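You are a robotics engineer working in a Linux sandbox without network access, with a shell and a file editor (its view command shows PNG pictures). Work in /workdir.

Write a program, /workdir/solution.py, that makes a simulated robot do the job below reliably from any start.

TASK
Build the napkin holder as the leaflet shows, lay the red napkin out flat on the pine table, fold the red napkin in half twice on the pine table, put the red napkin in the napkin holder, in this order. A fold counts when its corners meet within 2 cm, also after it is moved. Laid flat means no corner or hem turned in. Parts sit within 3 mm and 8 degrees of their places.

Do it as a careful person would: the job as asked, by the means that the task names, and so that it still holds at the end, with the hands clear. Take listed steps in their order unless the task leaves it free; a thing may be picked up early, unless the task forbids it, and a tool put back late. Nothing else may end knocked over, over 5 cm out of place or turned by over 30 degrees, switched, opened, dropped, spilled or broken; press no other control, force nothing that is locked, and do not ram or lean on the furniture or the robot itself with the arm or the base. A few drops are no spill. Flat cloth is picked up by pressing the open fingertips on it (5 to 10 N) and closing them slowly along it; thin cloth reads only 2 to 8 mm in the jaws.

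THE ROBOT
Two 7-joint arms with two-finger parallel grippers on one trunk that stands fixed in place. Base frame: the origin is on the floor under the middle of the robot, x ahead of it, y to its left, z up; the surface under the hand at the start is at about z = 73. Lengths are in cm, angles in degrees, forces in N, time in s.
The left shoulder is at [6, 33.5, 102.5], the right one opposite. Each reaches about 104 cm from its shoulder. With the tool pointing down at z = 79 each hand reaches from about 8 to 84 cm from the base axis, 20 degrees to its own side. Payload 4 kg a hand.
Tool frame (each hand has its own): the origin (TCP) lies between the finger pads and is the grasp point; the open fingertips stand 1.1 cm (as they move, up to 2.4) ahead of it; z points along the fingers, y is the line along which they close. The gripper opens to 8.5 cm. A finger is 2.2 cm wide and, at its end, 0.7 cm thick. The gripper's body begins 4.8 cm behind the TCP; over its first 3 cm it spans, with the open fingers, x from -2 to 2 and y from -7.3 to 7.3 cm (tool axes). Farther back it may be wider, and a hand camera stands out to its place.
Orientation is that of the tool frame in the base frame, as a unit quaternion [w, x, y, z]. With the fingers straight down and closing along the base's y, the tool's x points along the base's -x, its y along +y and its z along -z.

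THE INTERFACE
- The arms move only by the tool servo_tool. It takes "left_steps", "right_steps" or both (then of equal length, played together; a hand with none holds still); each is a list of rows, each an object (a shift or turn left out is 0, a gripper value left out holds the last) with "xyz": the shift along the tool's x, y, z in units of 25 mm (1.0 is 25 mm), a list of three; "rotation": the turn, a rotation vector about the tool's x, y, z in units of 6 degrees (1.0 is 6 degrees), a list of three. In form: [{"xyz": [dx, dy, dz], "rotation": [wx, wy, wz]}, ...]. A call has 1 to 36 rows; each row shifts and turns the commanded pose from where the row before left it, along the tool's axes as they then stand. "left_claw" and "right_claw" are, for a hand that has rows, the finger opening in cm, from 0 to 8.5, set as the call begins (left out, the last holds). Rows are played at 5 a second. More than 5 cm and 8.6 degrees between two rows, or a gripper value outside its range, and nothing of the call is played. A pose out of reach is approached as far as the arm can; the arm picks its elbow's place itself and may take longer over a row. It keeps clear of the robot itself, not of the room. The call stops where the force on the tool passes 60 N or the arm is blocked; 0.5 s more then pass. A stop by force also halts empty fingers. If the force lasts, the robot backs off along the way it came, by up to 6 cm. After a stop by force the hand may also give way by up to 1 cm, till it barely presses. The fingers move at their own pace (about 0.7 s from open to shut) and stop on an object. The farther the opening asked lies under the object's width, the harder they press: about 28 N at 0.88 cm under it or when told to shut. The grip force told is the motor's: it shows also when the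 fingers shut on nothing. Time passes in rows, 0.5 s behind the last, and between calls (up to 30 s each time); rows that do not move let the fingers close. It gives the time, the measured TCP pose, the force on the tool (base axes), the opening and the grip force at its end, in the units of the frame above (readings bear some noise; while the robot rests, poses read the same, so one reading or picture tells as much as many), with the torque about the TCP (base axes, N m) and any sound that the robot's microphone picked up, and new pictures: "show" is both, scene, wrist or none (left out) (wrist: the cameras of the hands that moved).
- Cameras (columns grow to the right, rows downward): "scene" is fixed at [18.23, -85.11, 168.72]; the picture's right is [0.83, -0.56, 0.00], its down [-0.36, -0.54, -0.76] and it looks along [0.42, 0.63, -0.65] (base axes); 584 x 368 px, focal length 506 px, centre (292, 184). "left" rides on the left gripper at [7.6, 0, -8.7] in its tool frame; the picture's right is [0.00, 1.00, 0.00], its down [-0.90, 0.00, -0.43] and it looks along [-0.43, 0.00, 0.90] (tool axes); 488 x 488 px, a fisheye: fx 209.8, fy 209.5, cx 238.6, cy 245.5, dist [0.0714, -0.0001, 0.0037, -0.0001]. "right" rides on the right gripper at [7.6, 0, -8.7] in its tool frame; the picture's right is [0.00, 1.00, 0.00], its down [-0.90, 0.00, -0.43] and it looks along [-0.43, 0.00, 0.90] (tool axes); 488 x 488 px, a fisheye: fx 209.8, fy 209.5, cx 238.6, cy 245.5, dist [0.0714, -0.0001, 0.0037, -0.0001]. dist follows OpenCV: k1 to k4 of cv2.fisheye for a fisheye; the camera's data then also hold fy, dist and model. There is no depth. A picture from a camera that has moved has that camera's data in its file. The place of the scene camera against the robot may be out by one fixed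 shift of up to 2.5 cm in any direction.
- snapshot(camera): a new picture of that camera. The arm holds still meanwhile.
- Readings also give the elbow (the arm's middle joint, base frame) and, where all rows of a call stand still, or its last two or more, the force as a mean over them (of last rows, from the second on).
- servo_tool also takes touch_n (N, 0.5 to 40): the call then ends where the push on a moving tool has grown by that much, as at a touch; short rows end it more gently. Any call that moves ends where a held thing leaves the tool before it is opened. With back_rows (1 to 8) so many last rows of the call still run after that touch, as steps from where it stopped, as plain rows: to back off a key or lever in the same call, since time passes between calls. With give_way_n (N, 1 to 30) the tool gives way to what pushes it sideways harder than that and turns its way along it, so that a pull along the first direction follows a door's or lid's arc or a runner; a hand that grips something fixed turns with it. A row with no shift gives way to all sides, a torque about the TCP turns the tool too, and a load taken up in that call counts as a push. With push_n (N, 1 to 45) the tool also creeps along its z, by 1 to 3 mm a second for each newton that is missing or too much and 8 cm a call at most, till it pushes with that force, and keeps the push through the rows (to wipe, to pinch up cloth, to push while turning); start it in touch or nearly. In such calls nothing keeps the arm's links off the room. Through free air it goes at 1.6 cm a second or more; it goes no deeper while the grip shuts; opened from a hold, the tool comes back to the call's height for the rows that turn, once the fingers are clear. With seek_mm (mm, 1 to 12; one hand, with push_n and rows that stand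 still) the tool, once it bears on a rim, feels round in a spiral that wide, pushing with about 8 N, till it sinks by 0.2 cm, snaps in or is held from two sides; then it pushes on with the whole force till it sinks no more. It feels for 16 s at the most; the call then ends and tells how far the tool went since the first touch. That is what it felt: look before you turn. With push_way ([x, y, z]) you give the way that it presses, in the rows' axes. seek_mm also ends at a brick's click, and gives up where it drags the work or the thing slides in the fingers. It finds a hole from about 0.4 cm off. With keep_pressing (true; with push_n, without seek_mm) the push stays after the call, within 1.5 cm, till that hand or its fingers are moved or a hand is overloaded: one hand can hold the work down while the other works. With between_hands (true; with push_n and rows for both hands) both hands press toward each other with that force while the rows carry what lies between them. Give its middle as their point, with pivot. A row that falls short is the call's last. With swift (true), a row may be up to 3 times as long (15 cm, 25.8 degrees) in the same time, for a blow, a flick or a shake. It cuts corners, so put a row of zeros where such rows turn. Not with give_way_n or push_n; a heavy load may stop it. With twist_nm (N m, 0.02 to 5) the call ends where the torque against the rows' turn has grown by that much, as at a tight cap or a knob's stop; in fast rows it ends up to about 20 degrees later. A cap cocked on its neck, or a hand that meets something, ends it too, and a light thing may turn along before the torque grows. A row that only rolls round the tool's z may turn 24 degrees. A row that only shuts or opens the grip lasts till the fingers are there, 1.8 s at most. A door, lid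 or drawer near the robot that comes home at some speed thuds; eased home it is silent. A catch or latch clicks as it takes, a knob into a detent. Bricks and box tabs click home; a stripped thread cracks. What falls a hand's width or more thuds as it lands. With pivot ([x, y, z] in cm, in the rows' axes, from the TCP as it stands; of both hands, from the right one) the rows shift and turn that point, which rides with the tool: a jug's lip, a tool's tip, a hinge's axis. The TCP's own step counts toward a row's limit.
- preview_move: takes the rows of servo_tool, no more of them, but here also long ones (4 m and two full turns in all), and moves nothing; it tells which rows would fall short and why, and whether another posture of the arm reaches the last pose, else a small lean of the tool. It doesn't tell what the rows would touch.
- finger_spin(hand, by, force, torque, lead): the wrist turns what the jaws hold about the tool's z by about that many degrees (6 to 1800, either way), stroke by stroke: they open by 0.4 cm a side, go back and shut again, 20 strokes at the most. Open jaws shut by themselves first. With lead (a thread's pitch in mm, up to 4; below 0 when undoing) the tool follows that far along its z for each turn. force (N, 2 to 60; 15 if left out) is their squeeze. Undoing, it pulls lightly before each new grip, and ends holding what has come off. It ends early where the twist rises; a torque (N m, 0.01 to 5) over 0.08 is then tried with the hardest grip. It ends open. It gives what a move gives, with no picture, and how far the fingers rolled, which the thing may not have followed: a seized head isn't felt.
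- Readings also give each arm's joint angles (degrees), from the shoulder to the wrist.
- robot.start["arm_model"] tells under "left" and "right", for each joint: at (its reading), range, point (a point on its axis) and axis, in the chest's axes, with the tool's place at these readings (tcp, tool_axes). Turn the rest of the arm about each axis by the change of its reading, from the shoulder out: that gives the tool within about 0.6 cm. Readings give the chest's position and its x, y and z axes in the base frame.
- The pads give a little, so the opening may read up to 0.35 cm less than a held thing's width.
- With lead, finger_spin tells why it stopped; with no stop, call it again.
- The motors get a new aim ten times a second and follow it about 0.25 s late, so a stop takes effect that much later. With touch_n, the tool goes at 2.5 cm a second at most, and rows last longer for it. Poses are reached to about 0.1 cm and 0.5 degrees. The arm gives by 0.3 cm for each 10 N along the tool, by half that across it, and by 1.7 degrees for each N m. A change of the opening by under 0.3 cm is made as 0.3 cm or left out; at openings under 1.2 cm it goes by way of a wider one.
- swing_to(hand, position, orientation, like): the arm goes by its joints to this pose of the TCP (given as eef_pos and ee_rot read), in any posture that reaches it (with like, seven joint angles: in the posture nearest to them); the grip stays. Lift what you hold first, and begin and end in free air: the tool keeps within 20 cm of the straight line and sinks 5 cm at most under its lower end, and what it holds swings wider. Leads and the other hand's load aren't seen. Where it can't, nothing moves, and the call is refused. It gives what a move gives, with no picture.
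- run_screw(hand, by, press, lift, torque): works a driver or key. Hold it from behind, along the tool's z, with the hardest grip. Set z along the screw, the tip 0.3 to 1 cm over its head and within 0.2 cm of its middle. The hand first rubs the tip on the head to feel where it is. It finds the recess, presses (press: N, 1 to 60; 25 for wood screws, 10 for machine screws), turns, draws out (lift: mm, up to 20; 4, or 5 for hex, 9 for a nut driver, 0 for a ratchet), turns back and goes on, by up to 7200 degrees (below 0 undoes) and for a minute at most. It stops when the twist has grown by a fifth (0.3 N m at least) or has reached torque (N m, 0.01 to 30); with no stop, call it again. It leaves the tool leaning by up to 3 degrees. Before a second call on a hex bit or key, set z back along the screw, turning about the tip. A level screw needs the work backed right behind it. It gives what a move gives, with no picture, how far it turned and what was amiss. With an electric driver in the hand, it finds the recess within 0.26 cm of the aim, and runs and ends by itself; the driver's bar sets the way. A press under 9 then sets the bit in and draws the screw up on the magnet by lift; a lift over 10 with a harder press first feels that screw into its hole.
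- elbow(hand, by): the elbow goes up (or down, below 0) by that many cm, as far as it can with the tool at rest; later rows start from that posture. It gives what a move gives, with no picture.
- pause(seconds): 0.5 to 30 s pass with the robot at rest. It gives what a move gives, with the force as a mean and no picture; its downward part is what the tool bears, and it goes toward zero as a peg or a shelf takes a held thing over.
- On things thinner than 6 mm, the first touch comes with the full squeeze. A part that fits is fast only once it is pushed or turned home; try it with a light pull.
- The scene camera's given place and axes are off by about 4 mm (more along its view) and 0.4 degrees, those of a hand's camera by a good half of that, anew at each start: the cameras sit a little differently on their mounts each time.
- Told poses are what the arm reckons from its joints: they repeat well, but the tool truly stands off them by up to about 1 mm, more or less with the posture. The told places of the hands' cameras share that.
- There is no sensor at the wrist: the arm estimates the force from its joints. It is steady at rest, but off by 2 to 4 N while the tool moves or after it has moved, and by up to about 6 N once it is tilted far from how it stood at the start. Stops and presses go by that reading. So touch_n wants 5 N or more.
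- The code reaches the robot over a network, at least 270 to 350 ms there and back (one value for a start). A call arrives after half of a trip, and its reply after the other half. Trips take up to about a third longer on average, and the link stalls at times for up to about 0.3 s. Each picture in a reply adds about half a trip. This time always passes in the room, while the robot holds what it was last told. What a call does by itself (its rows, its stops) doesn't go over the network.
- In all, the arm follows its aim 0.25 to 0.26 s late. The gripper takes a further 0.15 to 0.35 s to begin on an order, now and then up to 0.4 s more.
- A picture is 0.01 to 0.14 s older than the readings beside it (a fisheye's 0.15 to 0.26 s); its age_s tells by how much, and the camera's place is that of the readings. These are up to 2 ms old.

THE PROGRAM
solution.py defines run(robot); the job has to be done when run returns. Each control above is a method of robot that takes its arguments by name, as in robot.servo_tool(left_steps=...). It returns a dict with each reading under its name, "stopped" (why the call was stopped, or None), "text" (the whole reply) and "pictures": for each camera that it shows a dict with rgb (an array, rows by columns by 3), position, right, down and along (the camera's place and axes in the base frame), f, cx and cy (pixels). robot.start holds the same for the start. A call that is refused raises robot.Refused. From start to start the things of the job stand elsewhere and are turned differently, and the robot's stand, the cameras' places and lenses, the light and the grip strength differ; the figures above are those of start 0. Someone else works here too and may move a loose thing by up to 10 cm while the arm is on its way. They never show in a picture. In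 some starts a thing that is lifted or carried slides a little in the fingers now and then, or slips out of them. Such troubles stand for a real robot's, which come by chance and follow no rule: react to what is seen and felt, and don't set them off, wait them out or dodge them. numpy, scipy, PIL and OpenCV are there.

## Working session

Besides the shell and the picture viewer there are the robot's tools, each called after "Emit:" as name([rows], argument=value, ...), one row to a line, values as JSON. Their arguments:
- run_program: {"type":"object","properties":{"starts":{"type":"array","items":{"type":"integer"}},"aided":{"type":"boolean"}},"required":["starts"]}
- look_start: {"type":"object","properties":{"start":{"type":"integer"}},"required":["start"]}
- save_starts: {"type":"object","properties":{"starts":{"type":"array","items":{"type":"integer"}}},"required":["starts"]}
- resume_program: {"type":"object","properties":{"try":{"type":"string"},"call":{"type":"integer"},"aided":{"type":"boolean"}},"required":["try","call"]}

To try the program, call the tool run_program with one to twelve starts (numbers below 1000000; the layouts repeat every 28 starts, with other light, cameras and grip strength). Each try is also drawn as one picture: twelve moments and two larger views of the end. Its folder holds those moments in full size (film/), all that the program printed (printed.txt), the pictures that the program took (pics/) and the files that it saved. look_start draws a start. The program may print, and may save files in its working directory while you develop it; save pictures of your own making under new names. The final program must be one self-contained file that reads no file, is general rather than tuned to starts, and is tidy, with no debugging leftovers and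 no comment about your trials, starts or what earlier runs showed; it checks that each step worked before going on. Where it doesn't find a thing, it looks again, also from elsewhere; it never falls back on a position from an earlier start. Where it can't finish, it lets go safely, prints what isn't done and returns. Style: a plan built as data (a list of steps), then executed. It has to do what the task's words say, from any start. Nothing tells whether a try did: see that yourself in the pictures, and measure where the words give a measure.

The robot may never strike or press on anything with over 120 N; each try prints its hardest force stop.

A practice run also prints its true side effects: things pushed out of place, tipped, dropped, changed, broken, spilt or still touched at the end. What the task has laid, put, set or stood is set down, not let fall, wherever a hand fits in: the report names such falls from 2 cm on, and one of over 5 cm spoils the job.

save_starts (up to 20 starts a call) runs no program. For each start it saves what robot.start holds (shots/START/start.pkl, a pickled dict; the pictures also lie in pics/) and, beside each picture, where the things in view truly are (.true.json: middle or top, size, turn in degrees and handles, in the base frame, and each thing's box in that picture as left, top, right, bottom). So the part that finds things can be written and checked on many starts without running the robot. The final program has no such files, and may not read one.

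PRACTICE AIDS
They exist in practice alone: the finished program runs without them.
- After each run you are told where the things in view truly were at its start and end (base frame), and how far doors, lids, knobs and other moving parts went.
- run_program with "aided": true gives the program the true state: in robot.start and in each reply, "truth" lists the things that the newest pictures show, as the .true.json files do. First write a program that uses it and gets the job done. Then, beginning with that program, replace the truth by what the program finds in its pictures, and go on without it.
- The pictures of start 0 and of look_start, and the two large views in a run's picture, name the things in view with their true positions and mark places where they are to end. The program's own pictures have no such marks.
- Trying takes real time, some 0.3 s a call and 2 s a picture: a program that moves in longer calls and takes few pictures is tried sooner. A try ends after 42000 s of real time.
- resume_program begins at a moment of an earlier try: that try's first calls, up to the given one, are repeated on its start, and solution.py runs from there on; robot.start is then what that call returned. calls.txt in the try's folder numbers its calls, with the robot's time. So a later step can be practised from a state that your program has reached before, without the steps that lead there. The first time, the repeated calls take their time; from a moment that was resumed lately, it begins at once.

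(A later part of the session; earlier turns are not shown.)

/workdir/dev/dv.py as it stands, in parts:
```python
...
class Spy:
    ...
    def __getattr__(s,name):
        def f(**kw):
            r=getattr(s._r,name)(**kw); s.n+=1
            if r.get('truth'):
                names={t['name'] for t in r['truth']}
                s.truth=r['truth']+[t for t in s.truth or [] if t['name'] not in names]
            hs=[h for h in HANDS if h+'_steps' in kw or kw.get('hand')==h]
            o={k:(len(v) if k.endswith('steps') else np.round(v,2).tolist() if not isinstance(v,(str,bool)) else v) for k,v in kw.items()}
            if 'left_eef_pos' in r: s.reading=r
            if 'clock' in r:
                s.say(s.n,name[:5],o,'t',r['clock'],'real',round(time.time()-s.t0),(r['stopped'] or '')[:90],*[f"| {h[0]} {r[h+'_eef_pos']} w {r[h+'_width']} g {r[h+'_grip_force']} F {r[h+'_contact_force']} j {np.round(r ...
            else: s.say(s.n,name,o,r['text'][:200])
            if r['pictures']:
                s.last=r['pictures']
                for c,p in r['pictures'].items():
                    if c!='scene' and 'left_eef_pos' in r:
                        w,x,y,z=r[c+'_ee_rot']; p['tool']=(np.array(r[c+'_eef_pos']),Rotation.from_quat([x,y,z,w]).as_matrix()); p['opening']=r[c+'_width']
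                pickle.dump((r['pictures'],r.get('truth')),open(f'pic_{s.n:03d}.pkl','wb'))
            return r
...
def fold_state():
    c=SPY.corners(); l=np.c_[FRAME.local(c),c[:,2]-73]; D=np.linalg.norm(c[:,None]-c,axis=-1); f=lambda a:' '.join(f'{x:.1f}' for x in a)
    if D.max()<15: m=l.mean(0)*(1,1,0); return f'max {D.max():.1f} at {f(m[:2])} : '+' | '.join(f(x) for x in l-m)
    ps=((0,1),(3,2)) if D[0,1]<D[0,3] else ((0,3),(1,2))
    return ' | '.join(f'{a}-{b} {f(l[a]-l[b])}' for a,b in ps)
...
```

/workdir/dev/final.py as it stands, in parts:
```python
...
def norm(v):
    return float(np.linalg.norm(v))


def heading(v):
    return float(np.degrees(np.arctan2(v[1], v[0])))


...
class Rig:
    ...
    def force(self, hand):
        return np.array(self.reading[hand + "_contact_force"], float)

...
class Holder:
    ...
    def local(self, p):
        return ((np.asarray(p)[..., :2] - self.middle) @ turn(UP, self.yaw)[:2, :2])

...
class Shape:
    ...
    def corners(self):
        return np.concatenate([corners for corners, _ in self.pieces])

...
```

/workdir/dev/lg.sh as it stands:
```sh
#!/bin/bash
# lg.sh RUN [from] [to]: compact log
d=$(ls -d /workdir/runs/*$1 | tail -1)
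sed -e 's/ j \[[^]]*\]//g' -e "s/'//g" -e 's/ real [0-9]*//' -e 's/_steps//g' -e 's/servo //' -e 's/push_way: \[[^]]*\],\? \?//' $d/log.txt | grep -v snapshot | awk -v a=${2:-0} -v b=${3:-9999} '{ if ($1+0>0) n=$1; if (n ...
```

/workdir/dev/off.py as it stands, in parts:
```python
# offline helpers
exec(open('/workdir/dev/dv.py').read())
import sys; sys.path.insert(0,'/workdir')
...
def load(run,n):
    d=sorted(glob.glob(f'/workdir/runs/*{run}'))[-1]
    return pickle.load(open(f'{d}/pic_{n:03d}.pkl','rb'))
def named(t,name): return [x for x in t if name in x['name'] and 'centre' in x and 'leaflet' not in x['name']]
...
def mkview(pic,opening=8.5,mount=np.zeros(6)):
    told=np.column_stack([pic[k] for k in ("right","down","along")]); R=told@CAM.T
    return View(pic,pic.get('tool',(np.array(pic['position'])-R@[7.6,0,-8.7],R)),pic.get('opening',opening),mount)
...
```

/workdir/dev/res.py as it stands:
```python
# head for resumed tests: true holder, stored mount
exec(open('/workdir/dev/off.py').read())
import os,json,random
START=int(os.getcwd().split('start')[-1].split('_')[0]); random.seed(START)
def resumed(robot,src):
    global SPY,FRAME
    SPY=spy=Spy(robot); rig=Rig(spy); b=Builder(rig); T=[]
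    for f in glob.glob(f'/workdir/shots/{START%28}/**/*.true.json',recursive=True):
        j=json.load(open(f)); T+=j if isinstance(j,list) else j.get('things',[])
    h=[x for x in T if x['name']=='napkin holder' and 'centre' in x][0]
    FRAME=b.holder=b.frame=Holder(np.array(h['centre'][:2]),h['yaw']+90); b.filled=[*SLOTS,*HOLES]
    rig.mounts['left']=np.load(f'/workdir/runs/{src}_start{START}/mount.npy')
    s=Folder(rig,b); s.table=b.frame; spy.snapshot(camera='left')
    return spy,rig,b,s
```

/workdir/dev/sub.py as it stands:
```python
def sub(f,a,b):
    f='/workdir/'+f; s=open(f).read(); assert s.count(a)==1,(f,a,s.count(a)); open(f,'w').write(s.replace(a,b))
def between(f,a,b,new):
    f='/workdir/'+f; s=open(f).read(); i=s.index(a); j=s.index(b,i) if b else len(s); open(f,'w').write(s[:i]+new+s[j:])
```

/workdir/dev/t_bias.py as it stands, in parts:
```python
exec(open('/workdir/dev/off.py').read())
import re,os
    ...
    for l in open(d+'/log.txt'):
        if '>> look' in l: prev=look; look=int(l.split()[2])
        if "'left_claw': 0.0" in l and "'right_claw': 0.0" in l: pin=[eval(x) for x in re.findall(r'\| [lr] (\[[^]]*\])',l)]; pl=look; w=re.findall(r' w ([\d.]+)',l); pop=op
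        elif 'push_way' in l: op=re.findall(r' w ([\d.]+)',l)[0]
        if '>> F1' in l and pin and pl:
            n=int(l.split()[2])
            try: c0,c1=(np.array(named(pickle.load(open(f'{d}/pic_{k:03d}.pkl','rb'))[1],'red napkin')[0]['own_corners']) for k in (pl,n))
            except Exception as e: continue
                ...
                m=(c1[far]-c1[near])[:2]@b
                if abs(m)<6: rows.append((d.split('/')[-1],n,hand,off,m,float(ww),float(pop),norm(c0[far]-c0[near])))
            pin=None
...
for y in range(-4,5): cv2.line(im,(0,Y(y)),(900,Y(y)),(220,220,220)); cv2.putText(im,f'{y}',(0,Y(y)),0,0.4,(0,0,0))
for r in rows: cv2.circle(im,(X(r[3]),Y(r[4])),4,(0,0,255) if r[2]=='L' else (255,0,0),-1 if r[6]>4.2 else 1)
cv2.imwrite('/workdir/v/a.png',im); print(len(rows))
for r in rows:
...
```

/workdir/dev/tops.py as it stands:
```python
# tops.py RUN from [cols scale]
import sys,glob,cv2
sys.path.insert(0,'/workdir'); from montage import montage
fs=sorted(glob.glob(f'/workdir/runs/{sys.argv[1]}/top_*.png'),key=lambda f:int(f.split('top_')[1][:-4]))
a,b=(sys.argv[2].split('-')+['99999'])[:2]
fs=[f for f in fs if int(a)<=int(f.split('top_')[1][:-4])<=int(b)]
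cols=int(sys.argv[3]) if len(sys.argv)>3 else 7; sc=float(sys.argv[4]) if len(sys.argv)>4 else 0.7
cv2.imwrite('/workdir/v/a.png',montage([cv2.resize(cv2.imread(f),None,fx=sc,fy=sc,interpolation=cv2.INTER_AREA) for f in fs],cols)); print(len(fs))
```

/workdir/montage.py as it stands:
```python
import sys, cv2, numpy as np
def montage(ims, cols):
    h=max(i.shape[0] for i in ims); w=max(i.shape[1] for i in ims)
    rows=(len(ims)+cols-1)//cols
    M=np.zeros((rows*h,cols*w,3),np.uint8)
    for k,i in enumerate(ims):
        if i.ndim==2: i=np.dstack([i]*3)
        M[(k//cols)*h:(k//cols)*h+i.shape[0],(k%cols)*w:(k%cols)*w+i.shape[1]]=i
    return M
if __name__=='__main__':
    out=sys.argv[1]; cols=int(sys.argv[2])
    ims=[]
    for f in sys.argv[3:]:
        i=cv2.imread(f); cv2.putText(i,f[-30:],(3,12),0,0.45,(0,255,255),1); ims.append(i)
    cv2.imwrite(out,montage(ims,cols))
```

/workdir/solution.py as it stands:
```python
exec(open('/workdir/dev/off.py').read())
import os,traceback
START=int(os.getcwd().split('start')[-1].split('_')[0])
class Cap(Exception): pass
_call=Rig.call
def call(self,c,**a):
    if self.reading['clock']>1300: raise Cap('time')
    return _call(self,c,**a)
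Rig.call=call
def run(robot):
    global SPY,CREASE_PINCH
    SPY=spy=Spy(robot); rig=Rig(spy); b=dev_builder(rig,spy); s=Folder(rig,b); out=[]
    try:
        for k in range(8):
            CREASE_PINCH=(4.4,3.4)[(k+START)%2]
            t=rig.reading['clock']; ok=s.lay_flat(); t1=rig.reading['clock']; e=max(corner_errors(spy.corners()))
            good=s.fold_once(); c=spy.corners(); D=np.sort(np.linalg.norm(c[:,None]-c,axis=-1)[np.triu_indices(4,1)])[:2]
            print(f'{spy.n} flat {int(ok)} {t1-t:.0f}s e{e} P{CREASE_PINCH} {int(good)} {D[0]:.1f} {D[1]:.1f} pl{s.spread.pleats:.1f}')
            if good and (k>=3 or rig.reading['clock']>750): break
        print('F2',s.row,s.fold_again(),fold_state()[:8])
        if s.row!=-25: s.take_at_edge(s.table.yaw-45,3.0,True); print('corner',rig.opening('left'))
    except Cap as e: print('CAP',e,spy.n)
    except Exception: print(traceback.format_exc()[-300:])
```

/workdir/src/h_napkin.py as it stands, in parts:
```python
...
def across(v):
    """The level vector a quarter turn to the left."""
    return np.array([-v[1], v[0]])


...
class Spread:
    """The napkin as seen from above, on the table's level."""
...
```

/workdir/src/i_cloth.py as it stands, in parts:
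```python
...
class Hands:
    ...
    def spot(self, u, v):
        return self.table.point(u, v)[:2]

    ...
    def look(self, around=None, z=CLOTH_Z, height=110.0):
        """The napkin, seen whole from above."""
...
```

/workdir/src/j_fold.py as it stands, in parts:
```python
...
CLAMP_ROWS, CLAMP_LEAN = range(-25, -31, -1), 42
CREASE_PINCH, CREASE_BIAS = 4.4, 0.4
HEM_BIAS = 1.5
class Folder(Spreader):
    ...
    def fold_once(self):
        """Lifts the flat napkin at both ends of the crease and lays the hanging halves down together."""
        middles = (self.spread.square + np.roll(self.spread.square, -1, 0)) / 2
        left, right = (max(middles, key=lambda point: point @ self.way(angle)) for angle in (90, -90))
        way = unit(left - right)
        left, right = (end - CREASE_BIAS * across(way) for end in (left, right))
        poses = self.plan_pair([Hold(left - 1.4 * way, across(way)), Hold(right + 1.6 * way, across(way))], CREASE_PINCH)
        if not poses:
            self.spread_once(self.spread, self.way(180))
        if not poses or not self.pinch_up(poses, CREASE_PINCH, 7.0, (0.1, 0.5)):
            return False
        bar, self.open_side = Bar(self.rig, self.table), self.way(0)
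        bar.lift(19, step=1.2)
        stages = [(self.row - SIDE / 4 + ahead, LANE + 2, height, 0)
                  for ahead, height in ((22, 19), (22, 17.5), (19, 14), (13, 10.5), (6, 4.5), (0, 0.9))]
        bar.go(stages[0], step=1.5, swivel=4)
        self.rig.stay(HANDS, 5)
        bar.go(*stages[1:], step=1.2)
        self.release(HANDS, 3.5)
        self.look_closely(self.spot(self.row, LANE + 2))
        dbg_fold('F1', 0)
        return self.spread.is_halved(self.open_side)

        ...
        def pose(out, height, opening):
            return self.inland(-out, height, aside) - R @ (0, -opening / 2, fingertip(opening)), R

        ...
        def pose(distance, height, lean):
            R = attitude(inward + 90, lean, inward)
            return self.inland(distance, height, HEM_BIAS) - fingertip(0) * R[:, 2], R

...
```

View /workdir/v/a.png

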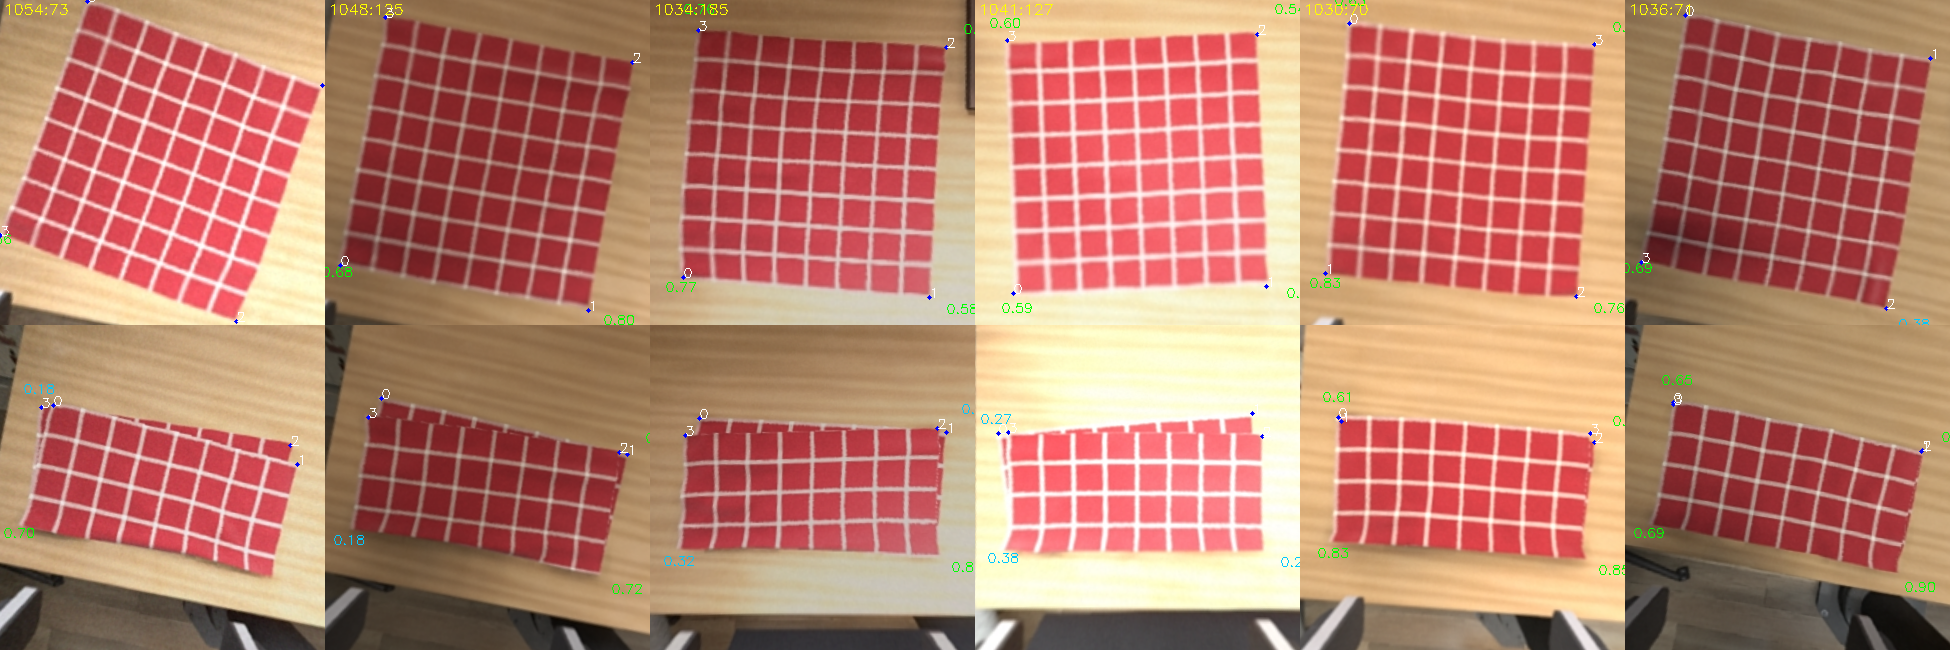

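```bash
cd /workdir && sed -i "s/if '>> look' in l:/if '>> look' in l and l.split()[2].isdigit():/; s/if '>> F1' in l and/if '>> F1 ' in l and/" dev/t_bias.py && python dev/t_bias.py 30
```

```text
176
038_start0 71 L [13.26  3.25  0.4   4.05 31.34]
038_start0 71 R [12.99  5.02  0.2   4.05 31.59]
038_start20 68 L [12.63  4.3   0.2   4.   31.42]
038_start20 68 R [12.72  4.99  0.24  4.   31.51]
038_start22 69 L [12.63  2.6   0.2   4.03 31.43]
038_start22 69 R [12.52  5.51  0.23  4.03 31.6 ]
038_start8 72 L [12.74  2.86  0.32  4.   31.46]
038_start8 72 R [12.58  3.21  0.2   4.   31.78]
038_start9 71 L [12.4   4.9   0.2   3.99 31.3 ]
038_start9 71 R [12.63  4.6   0.2   3.99 31.7 ]
041_start25 285 R [ 0.08 -2.21  0.2   4.48 31.58]
042_start9 73 R [ 0.32 -1.56  0.23  4.49 31.71]
046_start2 345 R [-0.08 -2.89  0.16  4.48 31.55]
051_start1011 300 R [ 0.22 -2.33  0.2   4.39 31.35]
051_start1015 293 R [ 0.28 -1.64  0.2   4.4  31.61]
065_start1015 460 L [-0.29  1.51  0.17  3.39 31.07]
065_start1030 360 L [3.000e-02 1.730e+00 2.000e-01 4.450e+00 3.113e+01]
065_start1034 185 L [ 0.5  -2.22  0.64  3.39 30.85]
065_start1034 277 R [ 0.57 -1.73  0.39  4.4  31.41]
065_start1036 349 R [ 0.37 -1.68  0.2   4.44 31.08]
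065_start1041 127 R [ 1.02 -2.83  0.55  4.49 31.52]
065_start1048 125 L [ 0.93 -2.55  0.2   3.4  31.52]
065_start1054 73 R [ 0.36 -2.18  0.24  4.49 31.38]
```

View /workdir/v/a.png

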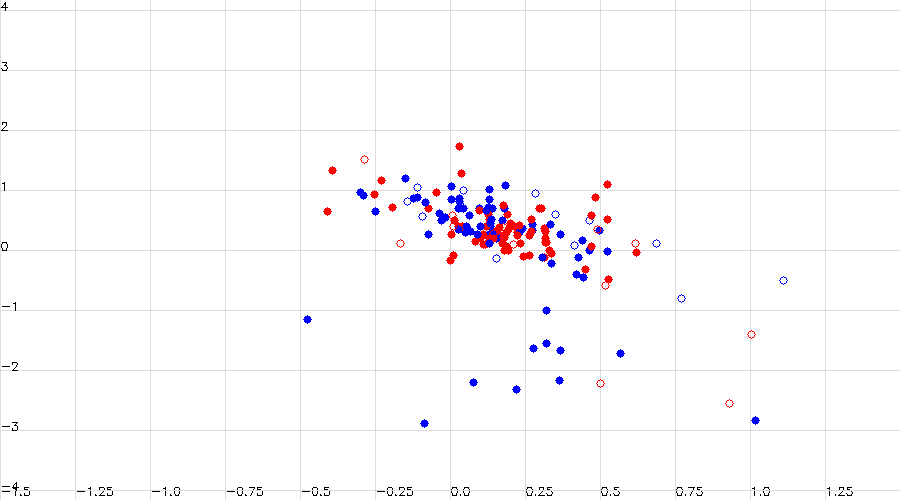

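```bash
cd /workdir && python - <<'E'
s=open('dev/t_bias.py').read()
s=s.replace("elif 'push_way' in l: op=re.findall(r' w ([\\d.]+)',l)[0]","""elif 'push_way' in l:
            op=re.findall(r' w ([\\d.]+)',l)[0]; PW['L' if 'left_steps' in l else 'R']=(eval(re.findall(r"push_way': (\\[[^]]*\\])",l)[0]),np.array(eval(re.findall(r'\\| [lr] (\\[[^]]*\\])',l)[0])))""")
s=s.replace("rows=[]","rows=[]; PW={}").replace("norm(c0[far]-c0[near])))","norm(c0[far]-c0[near]),np.degrees(np.arcsin(PW[hand][0][0])),(p-PW[hand][1][:2])@a,abs((p-c0[far,:2])@across(a)),heading(a)))").replace("if abs(m)<6:","if abs(m)<6 and abs(off)<3:")
s=s[:s.index("for r in rows:\n    if abs")]+'''
np.set_printoptions(suppress=True,linewidth=200)
print('off mism w pinch len lean drift inset yaw')
for r in rows:
    if r[4]<-0.9: print(*r[:3],np.round(r[3:],2))
A=np.array([r[3:] for r in rows if r[2]=='R']); bad=A[:,1]-(0.55-1.5*A[:,0])<-1
for k in np.unique(np.round(A[:,5]/5)*5): q=np.round(A[:,5]/5)*5==k; print('lean',k,q.sum(),bad[q].sum(),np.round(A[q].mean(0),2))
A=np.array([r[3:] for r in rows if r[2]=='L']); print(np.round(A.mean(0),2),np.round(A.std(0),2))
'''
open('dev/t_bias.py','w').write(s)
E
python dev/t_bias.py 39
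```

```text
156
off mism w pinch len lean drift inset yaw
041_start25 285 R [ 0.08 -2.21  0.2   4.48 31.58  0.    0.05  1.14  4.  ]
042_start9 73 R [ 0.32 -1.56  0.23  4.49 31.71  0.    0.08  1.   -1.63]
046_start2 345 R [-0.08 -2.89  0.16  4.48 31.55  0.   -0.01  1.76 -5.64]
051_start1011 300 R [ 0.22 -2.33  0.2   4.39 31.35  0.    0.03  1.55 -9.73]
051_start1015 293 R [  0.28  -1.64   0.2    4.4   31.61   0.     0.02   1.5  -12.98]
065_start1034 185 L [ 0.5  -2.22  0.64  3.39 30.85  0.    0.03  1.03 -3.34]
065_start1034 277 R [  0.57  -1.73   0.39   4.4   31.41   0.    -0.12   1.17 -13.82]
065_start1036 349 R [  0.37  -1.68   0.2    4.44  31.08  -5.16   0.1    2.58 -12.83]
065_start1041 127 R [ 1.02 -2.83  0.55  4.49 31.52  0.    0.17  1.7   2.  ]
065_start1048 125 L [  0.93  -2.55   0.2    3.4   31.52   0.     0.07   1.7  -10.42]
065_start1050 170 R [ 0.32 -1.    0.21  4.41 31.53  0.    0.07  1.24  6.92]
065_start1050 223 L [ 1.01 -1.41  0.21  3.39 31.37  0.    0.05  1.59  3.84]
065_start1054 73 R [  0.36  -2.18   0.24   4.49  31.38   0.     0.19   1.66 -19.94]
lean -5.0 8 1 [  0.26   0.07   0.22   4.33  31.56  -5.16   0.04   1.97 -10.32]
lean 0.0 70 9 [ 0.2   0.11  0.23  4.27 31.51  0.    0.02  1.49 -3.9 ]
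[ 0.23  0.22  0.23  4.27 31.33  0.    0.03  1.44 -5.11] [0.21 0.6  0.09 0.39 0.21 0.   0.05 0.21 6.55]
```

```bash
cd /workdir && bash dev/lg.sh 065_start1041 110 127 | cut -c1-200; cat > dev/z.py <<'E'
exec(open('/workdir/dev/off.py').read())
for run,n in (('065_start1041',127),('065_start1048',125),('065_start1050',223),('065_start1054',73),('065_start1034',185)):
    ns=sorted(int(f[-7:-4]) for f in glob.glob(f'runs/{run}/top_*.png')); k=ns[ns.index(n)-1]
    P,T=load(run,k); v=mkview(P['left'],mount=np.load(f'runs/{run}/mount.npy')); c=np.array(named(T,'red napkin')[0]['own_corners'])
    sp=Spread([v],c.mean(0)[:2]); sq=np.array([min(sp.square,key=lambda q:norm(q-x[:2])) for x in c]); bx=np.array([min(sp.box,key=lambda q:norm(q-x[:2])) for x in c])
    print(run,k,'square',np.round(sq-c[:,:2],1).tolist(),'box',np.round(bx-c[:,:2],1).tolist(),c[:,2],np.round(v.mount,2))
E
python dev/z.py
```

```text
110 {left: 16, left_claw: 4.4} t 275.8  | l [41.89, 45.03, 79.09] w 4.39 g 0.0 F [-1.0, -2.3, 0.7]
111 {right: 15, right_claw: 4.4} t 279.8  | r [43.37, 16.89, 79.13] w 4.44 g 0.1 F [-0.6, -0.9, -0.5]
   >> lies 519 0.98
113 {left: 3} t 281.9  | l [41.79, 45.15, 75.91] w 4.39 g 0.0 F [-0.5, -1.6, 0.2]
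114 {push_n: 7.0, left: 5} t 283.7  | l [41.84, 45.08, 75.3] w 4.44 g 0.9 F [-0.1, -1.1, 7.9]
115 {right: 3} t 285.1  | r [43.13, 16.89, 75.95] w 4.44 g 0.1 F [1.0, -0.1, 1.0]
116 {push_n: 7.0, right: 5} t 287.0  | r [43.15, 16.89, 75.26] w 4.49 g 0.3 F [-0.4, -0.9, 5.7]
117 {push_n: 7.0, left: 4, left_claw: 0.0, right: 4, right_claw: 0.0} t 293.4  | l [42.01, 45.06, 75.53] w 0.24 g 6.2 F [2.5, -1.0, 6.5] | r [43.31, 17.08, 75.54] w 0.55 g 5.8 F [-0.2, 1.4, 
118 {left: 2, right: 2} t 295.2  | l [41.83, 45.04, 76.17] w 0.24 g 6.9 F [1.3, -2.0, -1.2] | r [43.18, 16.92, 75.88] w 0.2 g 28.9 F [-0.1, -0.8, -0.7]
   >> pinched [0.24, 0.2]
119 {left: 16, right: 16} t 299.4  | l [41.82, 45.02, 94.43] w 0.24 g 6.0 F [0.0, -1.0, 0.0] | r [43.04, 16.87, 94.43] w 0.2 g 28.9 F [-1.0, 0.0, -0.3]
120 {left: 7, right: 7} t 301.7  | l [52.03, 46.1, 94.42] w 0.24 g 6.8 F [-0.2, -1.5, -1.1] | r [51.67, 17.94, 94.45] w 0.2 g 28.5 F [-1.4, -0.5, -0.8]
121 {left: 5, right: 5} t 303.6  | l [52.0, 46.08, 94.42] w 0.24 g 6.9 F [-0.3, -1.6, -1.2] | r [51.67, 17.93, 94.47] w 0.2 g 29.2 F [-1.5, -0.5, -0.6]
122 {left: 26, right: 26} t 309.6  | l [30.43, 46.54, 76.43] w 0.24 g 6.0 F [1.0, -2.1, 1.1] | r [29.69, 18.21, 76.36] w 0.2 g 28.7 F [0.3, 0.2, -0.1]
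123 {left: 4, left_claw: 3.5, right: 4, right_claw: 3.5} t 311.9  | l [30.46, 46.55, 76.44] w 3.55 g 0.0 F [1.0, -2.0, 1.0] | r [29.72, 18.23, 76.31] w 3.48 g 0.0 F [-0.2, 0.2, -0.1]
124 {left: 4, right: 4} t 313.7  | l [30.42, 46.55, 84.43] w 3.55 g 0.1 F [-0.3, -1.9, -0.7] | r [29.67, 18.2, 84.42] w 3.48 g 0.1 F [-0.6, -0.4, -0.3]
125 {right: 14} t 317.3  | r [40.46, -27.09, 97.91] w 3.48 g 0.2 F [-0.9, 2.1, 0.8]
126 {left: 13, left_claw: 8.5} t 320.8  | l [35.5, 32.12, 94.07] w 8.52 g 0.1 F [2.2, -1.0, -0.3]
   >> look 127 0.51 top 75.4 err [3.9, 14.1, 14.1, 27.1] box [30.4 16.5 31.3 14.4] [1.  0.3 1.1 0.6] short 8.8
   >> F1 127 0-3 -0.1 1.3 -0.1 | 1-2 2.8 1.2 0.1 top 75.4 w [8.52, 3.48]
065_start1041 109 square [[0.1, -0.7], [0.6, -0.2], [0.3, 0.1], [-0.3, -0.0]] box [[0.2, -0.8], [0.8, 0.1], [0.2, 0.3], [-0.5, -0.2]] [73.1 73.1 73.1 73.1] [ 0.01  0.21  0.58  0.15  0.52 -0.86]
065_start1048 107 square [[0.5, -0.4], [0.4, -0.0], [0.2, -0.1], [0.2, -0.3]] box [[0.3, -0.3], [0.5, 0.1], [-0.1, 0.1], [-0.0, -0.4]] [73.1 73.1 73.1 73.2] [-0.16 -0.03  0.29  0.07  0.06  0.04]
065_start1050 205 square [[0.6, -0.3], [0.4, -0.0], [0.0, -0.4], [0.5, 0.1]] box [[0.7, -0.3], [0.3, -0.5], [0.0, 0.0], [0.7, 0.3]] [73.1 73.1 73.2 73.1] [-0.01 -0.11  0.26  0.05  0.2   0.26]
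065_start1054 55 square [[-0.1, -0.3], [-0.4, -0.1], [-0.2, -0.0], [-0.2, -0.3]] box [[-0.1, -0.4], [-0.5, 0.4], [0.0, 0.1], [-0.0, -0.5]] [73.1 73.1 73.1 73.1] [-0.29  0.   -0.07 -0.04  0.04  0.25]
065_start1034 167 square [[-0.0, 0.6], [0.2, 0.1], [0.1, -0.0], [0.3, 0.1]] box [[0.3, 0.6], [0.4, 0.2], [-0.0, 0.4], [-0.1, -0.1]] [73.1 73.4 73.1 73.2] [ 0.16 -0.09  0.29 -0.08 -0.16 -0.04]
```

```bash
cd /workdir && python - <<'E'
exec(open('dev/sub.py').read())
sub('dev/dv.py',"F {r[h+'_contact_force']} j","F {r[h+'_contact_force']} T {r[h+'_ft_torque']} j")
sub('src/j_fold.py','CREASE_PINCH, CREASE_BIAS = 4.4, 0.4','CREASE_PINCH, CREASE_PUSH, CREASE_BIAS = 4.4, 7.0, 0.4')
sub('src/j_fold.py','CREASE_PINCH, 7.0,','CREASE_PINCH, CREASE_PUSH,')
E
for r in 065_start1054:73 051_start1011:300 051_start1015:293 046_start2:345 042_start9:73 041_start25:285 065_start1036:71 065_start1030:70; do n=${r#*:}; echo $r; bash dev/lg.sh ${r%:*} $((n-22)) $n | grep "look\|push_n" | cut -c1-210 | sed 's/{.*}//; s/ box.*//' | head -5; done
```

```text
065_start1054:73
51  t 126.1  | l [71.96, 38.42, 75.52] w 0.0 g 18.9 F [-2.7, 0.8, 6.7] | r [64.07, 13.44, 75.65] w 0.0 g 17.5 F [-0.4, 2.0, 4.1]
   >> look 55 1.0 top 73.4 err [0.1, 0.1, 0.1, 0.2]
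60  t 147.6  | l [60.41, 43.23, 75.31] w 4.52 g 0.8 F [-1.0, 2.1, 6.5]
62  t 150.8  | r [50.64, 16.93, 75.3] w 4.49 g 0.6 F [0.5, -0.8, 7.0]
63  t 157.3  | l [60.47, 43.29, 75.54] w 0.36 g 2.6 F [0.5, -0.3, 7.6] | r [50.86, 16.99, 75.56] w 0.24 g 6.4 F [1.9, 1.8, 7.
051_start1011:300
   >> look 280 0.99 top 73.7 err [0.3, 0.3, 0.4, 0.2]
   >> look 282 0.99 top 73.7 err [0.3, 0.3, 0.4, 0.2]
287  t 563.1  | l [55.78, 48.09, 75.31] w 4.45 g 1.1 F [-0.4, -0.3, 5.9]
289  t 566.4  | r [50.59, 20.38, 75.35] w 4.39 g 1.5 F [-2.0, -1.4, 7.5]
290  t 570.0  | l [55.86, 48.06, 75.51] w 0.2 g 41.7 F [-0.6, -0.1, 6.4] | r [50.63, 20.44, 75.57] w 0.2 g 42.3 F [0.3, 2.1, 
051_start1015:293
   >> look 273 1.0 top 73.7 err [0.2, 0.6, 0.5, 0.2]
   >> look 275 1.0 top 73.7 err [0.2, 0.6, 0.5, 0.2]
280  t 582.5  | l [50.83, 37.51, 75.27] w 4.4 g 1.0 F [-1.7, -2.4, 7.4]
282  t 585.8  | r [44.07, 10.18, 75.31] w 4.4 g 0.7 F [-0.8, -1.4, 7.5]
283  t 592.3  | l [50.97, 37.53, 75.49] w 0.2 g 7.9 F [0.7, -2.4, 5.8] | r [44.11, 10.25, 75.53] w 0.2 g 14.2 F [-0.1, 1.4, 7
046_start2:345
323  t 663.2  | l [64.7, 47.46, 75.46] w 0.0 g 32.0 F [-3.8, 2.0, 5.3] | r [62.26, 21.18, 75.67] w 0.0 g 31.4 F [-1.0, -1.0, 2.7]
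   >> look 327 1.0 top 73.6 err [0.6, 0.4, 0.2, 0.0]
332  t 685.9  | l [51.1, 49.44, 75.28] w 4.48 g 0.9 F [-2.3, -0.3, 8.0]
334  t 689.2  | r [48.28, 21.42, 75.29] w 4.48 g 0.3 F [0.4, -1.8, 4.2]
335  t 693.2  | l [51.12, 49.48, 75.5] w 0.16 g 41.6 F [-0.6, 0.2, 7.1] | r [48.29, 21.61, 75.52] w 0.16 g 41.8 F [-0.4, 0.3,
042_start9:73
51  t 122.4  | l [56.36, 45.01, 75.47] w 0.0 g 33.5 F [-2.7, -0.3, 6.1] | r [56.28, 18.87, 75.68] w 0.0 g 34.9 F [-3.7, -0.2, 5.8]
   >> look 55 0.99 top 73.8 err [0.0, 0.0, 0.6, 0.2]
60  t 144.1  | l [43.21, 46.14, 75.27] w 4.49 g 1.2 F [-1.5, -1.3, 8.3]
62  t 147.3  | r [42.52, 17.58, 75.37] w 4.49 g 0.5 F [-0.3, -1.6, 7.2]
63  t 153.8  | l [43.26, 46.22, 75.51] w 0.2 g 8.0 F [-1.4, -1.2, 6.1] | r [42.6, 17.64, 75.6] w 0.23 g 4.8 F [-1.6, -1.6, 7.
041_start25:285
263  t 534.9  | l [54.38, 49.22, 75.56] w 0.0 g 26.1 F [-2.0, 0.7, 6.0] | r [54.54, 22.95, 75.64] w 0.0 g 24.5 F [-3.4, 0.3, 3.6]
   >> look 267 0.98 top 74.0 err [0.9, 0.5, 0.0, 0.0]
272  t 555.5  | l [41.2, 49.17, 75.31] w 4.48 g 0.1 F [0.4, 0.4, 5.2]
274  t 558.8  | r [42.91, 20.65, 75.26] w 4.48 g 1.6 F [0.8, 0.2, 7.0]
275  t 565.2  | l [41.25, 49.18, 75.57] w 0.2 g 10.8 F [-0.9, -1.2, 7.9] | r [42.95, 20.74, 75.52] w 0.2 g 32.2 F [0.4, 2.3, 
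065_start1036:71
49  t 120.1  | l [73.97, 43.65, 75.5] w 0.0 g 34.0 F [-1.6, 0.0, 7.2] | r [68.78, 17.23, 75.56] w 0.0 g 32.6 F [-2.8, -0.6, 3.6]
   >> look 53 0.99 top 73.6 err [0.0, 0.2, 0.4, 0.1]
58  t 141.0  | l [60.34, 46.62, 75.3] w 4.48 g 0.8 F [-1.5, -0.6, 6.6]
60  t 144.2  | r [55.54, 19.3, 75.21] w 4.48 g 1.0 F [-1.4, -3.0, 7.7]
61  t 147.4  | l [60.39, 46.65, 75.53] w 0.2 g 24.8 F [-1.0, -0.5, 6.3] | r [55.49, 19.41, 75.45] w 0.2 g 42.3 F [3.1, 2.3, 6
065_start1030:70
48  t 120.9  | l [68.12, 39.8, 75.48] w 0.0 g 30.1 F [-2.7, -2.4, 5.6] | r [67.31, 13.34, 75.68] w 0.0 g 28.9 F [-3.4, 1.6, 4.4]
   >> look 52 1.0 top 73.6 err [0.5, 0.1, 0.1, 0.6]
57  t 141.6  | l [55.96, 41.38, 75.3] w 4.45 g 0.2 F [-1.3, -2.5, 3.6]
59  t 144.8  | r [53.37, 13.35, 75.31] w 4.45 g 0.5 F [-1.2, -0.1, 5.1]
60  t 151.2  | l [56.02, 41.39, 75.52] w 0.2 g 37.6 F [-0.2, -2.2, 7.5] | r [53.36, 13.39, 75.53] w 0.25 g 9.4 F [0.2, 0.7, 6
```

```bash
cd /workdir && cat > dev/sol_pin.py <<'E'
exec(open('/workdir/dev/res.py').read())
SRC={1054:'065',1011:'051',1015:'051',2:'046',9:'042',25:'041'}[START]
_stay=Rig.stay
def stay(self,hands,count=1,claw=None,**o):
    if claw==0 and 'push_n' in o:
        SPY.snapshot(camera='right'); c0=SPY.corners()
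        for h in hands:
            R=self.pose(h)[1]; print(h,'tilt',np.round(np.degrees(R[2,:2]),2),'y',np.round(R[:2,1],1),'F',self.force(h),'T',np.round(np.array(self.reading[h+'_ft_torque'])@R,3))
        r=_stay(self,hands,count,claw,**o); SPY.snapshot(camera='right'); c=SPY.corners()
        print('drag',{('F' if p[0]>c0[:,0].mean() else 'N')+('L' if p[1]>c0[:,1].mean() else 'R'):np.round(FRAME.local(q)-FRAME.local(p),1).tolist() for p,q in zip(c0,c)},SPY.nap()['top_z'])
        return r
    return _stay(self,hands,count,claw,**o)
Rig.stay=stay
def run(robot):
    global CREASE_PUSH,CREASE_PINCH
    spy,rig,b,s=resumed(robot,SRC)
    #VAR
    s.look(s.spot(*WORK_MIDDLE)); print(s.fold_once(),fold_state(),round(s.spread.pleats,1))
E
cp dev/sol_pin.py solution.py
```

```text
(no output)
```

Emit:
resume_program(try="065_start1054", call=55, aided=true)

```text
start 1054: the program ran to its end; ended at 188 s after 24 calls; force stops 0; side effects: none; picture: runs/066_start1054/film.png
truly, at the start (base frame, cm): napkin holder middle [69.3, -9.5, 75.0], turned -101.0 degrees; long picket fence middle [77.1, -34.3, 76.3], turned -101.0 degrees; long picket fence middle [72.0, -33.3, 76.3], turned -101.0 degrees; long picket fence middle [62.0, -34.6, 76.3], turned -24.0 degrees; turned green tree middle [60.6, -43.0, 76.2], turned -138.0 degrees; turned green tree middle [67.8, -43.2, 76.2], turned -144.0 degrees; turned green tree middle [57.0, -25.0, 77.4], turned -107.0 degrees; turned green tree middle [48.0, -20.9, 76.2], turned 81.0 degrees; red napkin middle [91.2, 19.5, 74.6], its own corners [[95.7, 21.1, 73.1], [96.5, 12.6, 73.2], [85.6, 10.5, 73.1], [88.3, 32.8, 73.1]], 36% lying open; pine table top [62.1, -29.8, 73.0], turned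 -101.0 degrees; napkin holder top [69.3, -9.5, 75.8], turned -101.0 degrees; brown project board middle [67.7, -17.7, 73.6], turned -101.0 degrees
truly, at the end (base frame, cm): napkin holder middle [69.3, -9.5, 75.0], turned -101.0 degrees; long picket fence middle [77.1, -34.3, 76.3], turned -101.0 degrees; long picket fence middle [72.0, -33.3, 76.3], turned -101.0 degrees; long picket fence middle [62.0, -34.6, 76.3], turned -24.0 degrees; turned green tree middle [60.6, -43.0, 76.2], turned -138.0 degrees; turned green tree middle [67.8, -43.2, 76.2], turned -144.0 degrees; turned green tree middle [57.0, -25.0, 77.4], turned -107.0 degrees; turned green tree middle [48.0, -20.9, 76.2], turned 81.0 degrees; red napkin middle [46.5, 34.1, 73.2], its own corners [[57.3, 47.8, 73.2], [50.3, 17.2, 73.1], [49.1, 17.0, 73.1], [57.2, 47.6, 73.1]], 49% lying open; pine table top [62.1, -29.8, 73.0], turned -101.0 degrees; napkin holder top [69.3, -9.5, 75.8], turned -101.0 degrees; brown project board middle [67.7, -17.7, 73.6], turned -101.0 degrees
left tilt [ 0.22 -0.12] y [ 0.9 -0.3] F [-1.1  1.6  4.3] T [-0.275  0.006 -0.021]
right tilt [0.09 0.07] y [ 0.9 -0.3] F [-0.7 -1.2  7.5] T [ 0.374 -0.256  0.   ]
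drag {'FL': [-1.4, 0.1], 'FR': [-2.1, -0.0], 'NR': [2.1, -0.8], 'NL': [1.6, -0.4]} 74.7
True 0-3 0.1 0.2 0.1 | 1-2 1.1 0.4 0.0 0.0
```

```bash
cd /workdir && nproc && uptime && cat > dev/z.py <<'E'
exec(open('/workdir/dev/off.py').read())
for run in sys.argv[1:]:
    c0=None; print(run)
    for f in sorted(glob.glob(f'runs/{run}/pic_*.pkl'))[:9]:
        T=pickle.load(open(f,'rb'))[1]; t=named(T or [],'red napkin')
        if not t: continue
        c=np.array(t[0]['own_corners']); c0=c if c0 is None else c0
        if abs(c-c0).max()>0.2: print(f[-7:-4],{('F' if p[0]>c0[:,0].mean() else 'N')+('L' if p[1]>c0[:,1].mean() else 'R'):np.round(q-p,1).tolist() for p,q in zip(c0,c)},t[0]['top_z'])
E
python dev/z.py 064_start1011 063_start1011; W=120 bash dev/lg.sh 064_start1011 | head -30; tail -2 runs/066_start1054/log.txt | head -1 | cut -c1-100; grep -o "t [0-9.]* real [0-9]*" runs/066_start1054/log.txt | sed -n '1p;$p';  grep -o "t [0-9.]* real [0-9]*" runs/065_start1054/log.txt | sed -n '1p;55p;200p;$p'; grep -o "t [0-9.]* real [0-9]*" runs/051_start1009/log.txt | sed -n '1p;200p;$p'
```

```text
2
 20:11:40 up 23:27,  0 users,  load average: 0.00, 0.00, 0.00
064_start1011
005 {'FL': [-0.1, -0.2, 0.0], 'FR': [-0.7, -0.1, 0.0], 'NR': [0.1, -0.2, -0.1], 'NL': [0.0, -0.2, 0.0]} 76.3
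007 {'FL': [-1.0, -0.3, 0.0], 'FR': [-2.0, 0.1, 0.0], 'NR': [0.9, -0.5, 0.0], 'NL': [0.6, -0.6, 0.0]} 78.3
009 {'FL': [-2.1, -0.3, 0.0], 'FR': [-3.6, 0.2, 0.0], 'NR': [2.1, -0.7, 0.0], 'NL': [1.7, -0.9, 0.0]} 80.3
011 {'FL': [-4.4, -0.1, 0.0], 'FR': [-7.0, 0.6, 0.0], 'NR': [4.9, -1.2, -0.1], 'NL': [4.4, -1.5, 0.0]} 83.3
013 {'FL': [-7.6, 0.5, -0.1], 'FR': [-12.3, 2.1, 0.2], 'NR': [7.9, -2.0, -0.4], 'NL': [7.4, -2.1, 0.0]} 86.3
015 {'FL': [-13.8, 1.6, 0.4], 'FR': [-11.7, 2.6, 3.0], 'NR': [12.4, -2.8, 0.5], 'NL': [13.3, -3.1, 0.5]} 89.3
063_start1011
009 {'FL': [-8.0, 1.2, -4.5], 'NR': [-7.9, 1.0, -5.0]} 75.2
011 {'FL': [-8.0, 1.2, -4.5], 'NR': [-7.9, 1.0, -5.0]} 75.2
014 {'FL': [-8.0, 1.2, -4.5], 'NR': [-7.9, 1.0, -5.0]} 74.9
018 {'FL': [-8.0, 1.2, -4.5], 'NR': [-7.9, 1.0, -5.0]} 75.0
020 {'FL': [-8.0, 1.2, -4.5], 'NR': [-7.9, 1.0, -5.0]} 75.0
023 {'FL': [-8.0, 1.2, -4.5], 'NR': [-7.9, 1.0, -5.0]} 74.8
4 {left: 2, right: 2} t 574.0  | l [55.77, 48.06, 77.5] w 0.16 g 41.6 F [0.1, 0.5, -0.4] | r [50.51, 20.26, 77.52] w 0.2
   >> h2 5 0-3 27.4 -1.7 0.1 | 1-2 25.8 -1.1 -0.3 top 76.3 w [0.16, 0.2]
6 {left: 2, right: 2} t 576.4  | l [55.73, 48.02, 79.47] w 0.16 g 42.0 F [-1.4, -0.3, 0.0] | r [50.41, 20.21, 79.39] w 0
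   >> h4 7 0-3 25.9 -1.6 0.1 | 1-2 23.7 -0.9 -0.4 top 78.3 w [0.16, 0.2]
8 {left: 2, right: 2} t 578.0  | l [55.78, 48.0, 81.4] w 0.16 g 42.1 F [-0.9, -0.3, -1.3] | r [50.42, 20.35, 81.53] w 0.
   >> h6 9 0-3 23.7 -1.6 0.1 | 1-2 20.8 -1.0 -0.4 top 80.3 w [0.16, 0.2]
10 {left: 3, right: 3} t 580.0  | l [55.78, 48.13, 84.52] w 0.16 g 41.9 F [0.9, -0.7, -0.9] | r [50.35, 20.29, 84.39] w 
   >> h9 11 0-3 18.6 -1.5 0.1 | 1-2 14.6 -1.0 -0.3 top 83.3 w [0.16, 0.2]
12 {left: 3, right: 3} t 581.9  | l [55.77, 48.03, 87.47] w 0.16 g 41.6 F [-0.4, -0.2, -0.1] | r [50.3, 20.31, 87.45] w 
   >> h12 13 0-3 12.3 -1.2 0.0 | 1-2 6.0 0.1 0.2 top 86.3 w [0.16, 0.2]
14 {left: 3, right: 3} t 583.7  | l [55.8, 48.08, 90.45] w 0.16 g 41.9 F [-0.7, 0.1, -0.2] | r [50.26, 20.19, 90.42] w 0
   >> h15 15 0-3 0.0 -0.8 0.0 | 1-2 2.0 0.9 2.1 top 89.3 w [0.16, 0.2]
16 {left: 4, right: 4} t 585.7  | l [55.8, 48.06, 94.41] w 0.16 g 41.8 F [0.0, -0.1, -0.5] | r [50.27, 20.16, 94.48] w 0
   >> h19 17 0-3 0.0 -0.9 0.0 | 1-2 1.9 0.9 2.2 top 93.2 w [0.16, 0.2]
   >> look 24 0.49 top 76.0 err [0.1, 0.1, 30.1, 31.1] box [14.5 31.1 15.6 30.9] [1.3 0.4 0.5 0.3] s
t 137.6 real 6
t 187.6 real 319
t 6.1 real 9
t 181.8 real 785
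t 642.1 real 4036
t 1303.8 real 8843
t 5.9 real 7
t 527.1 real 1170
t 767.8 real 2185
```

```bash
cd /workdir && python dev/tops.py 065_start1033 70-470 9 0.56 && cp v/a.png v/b.png && python dev/tops.py 065_start1015 70-410 9 0.56
```

```text
34
23
```

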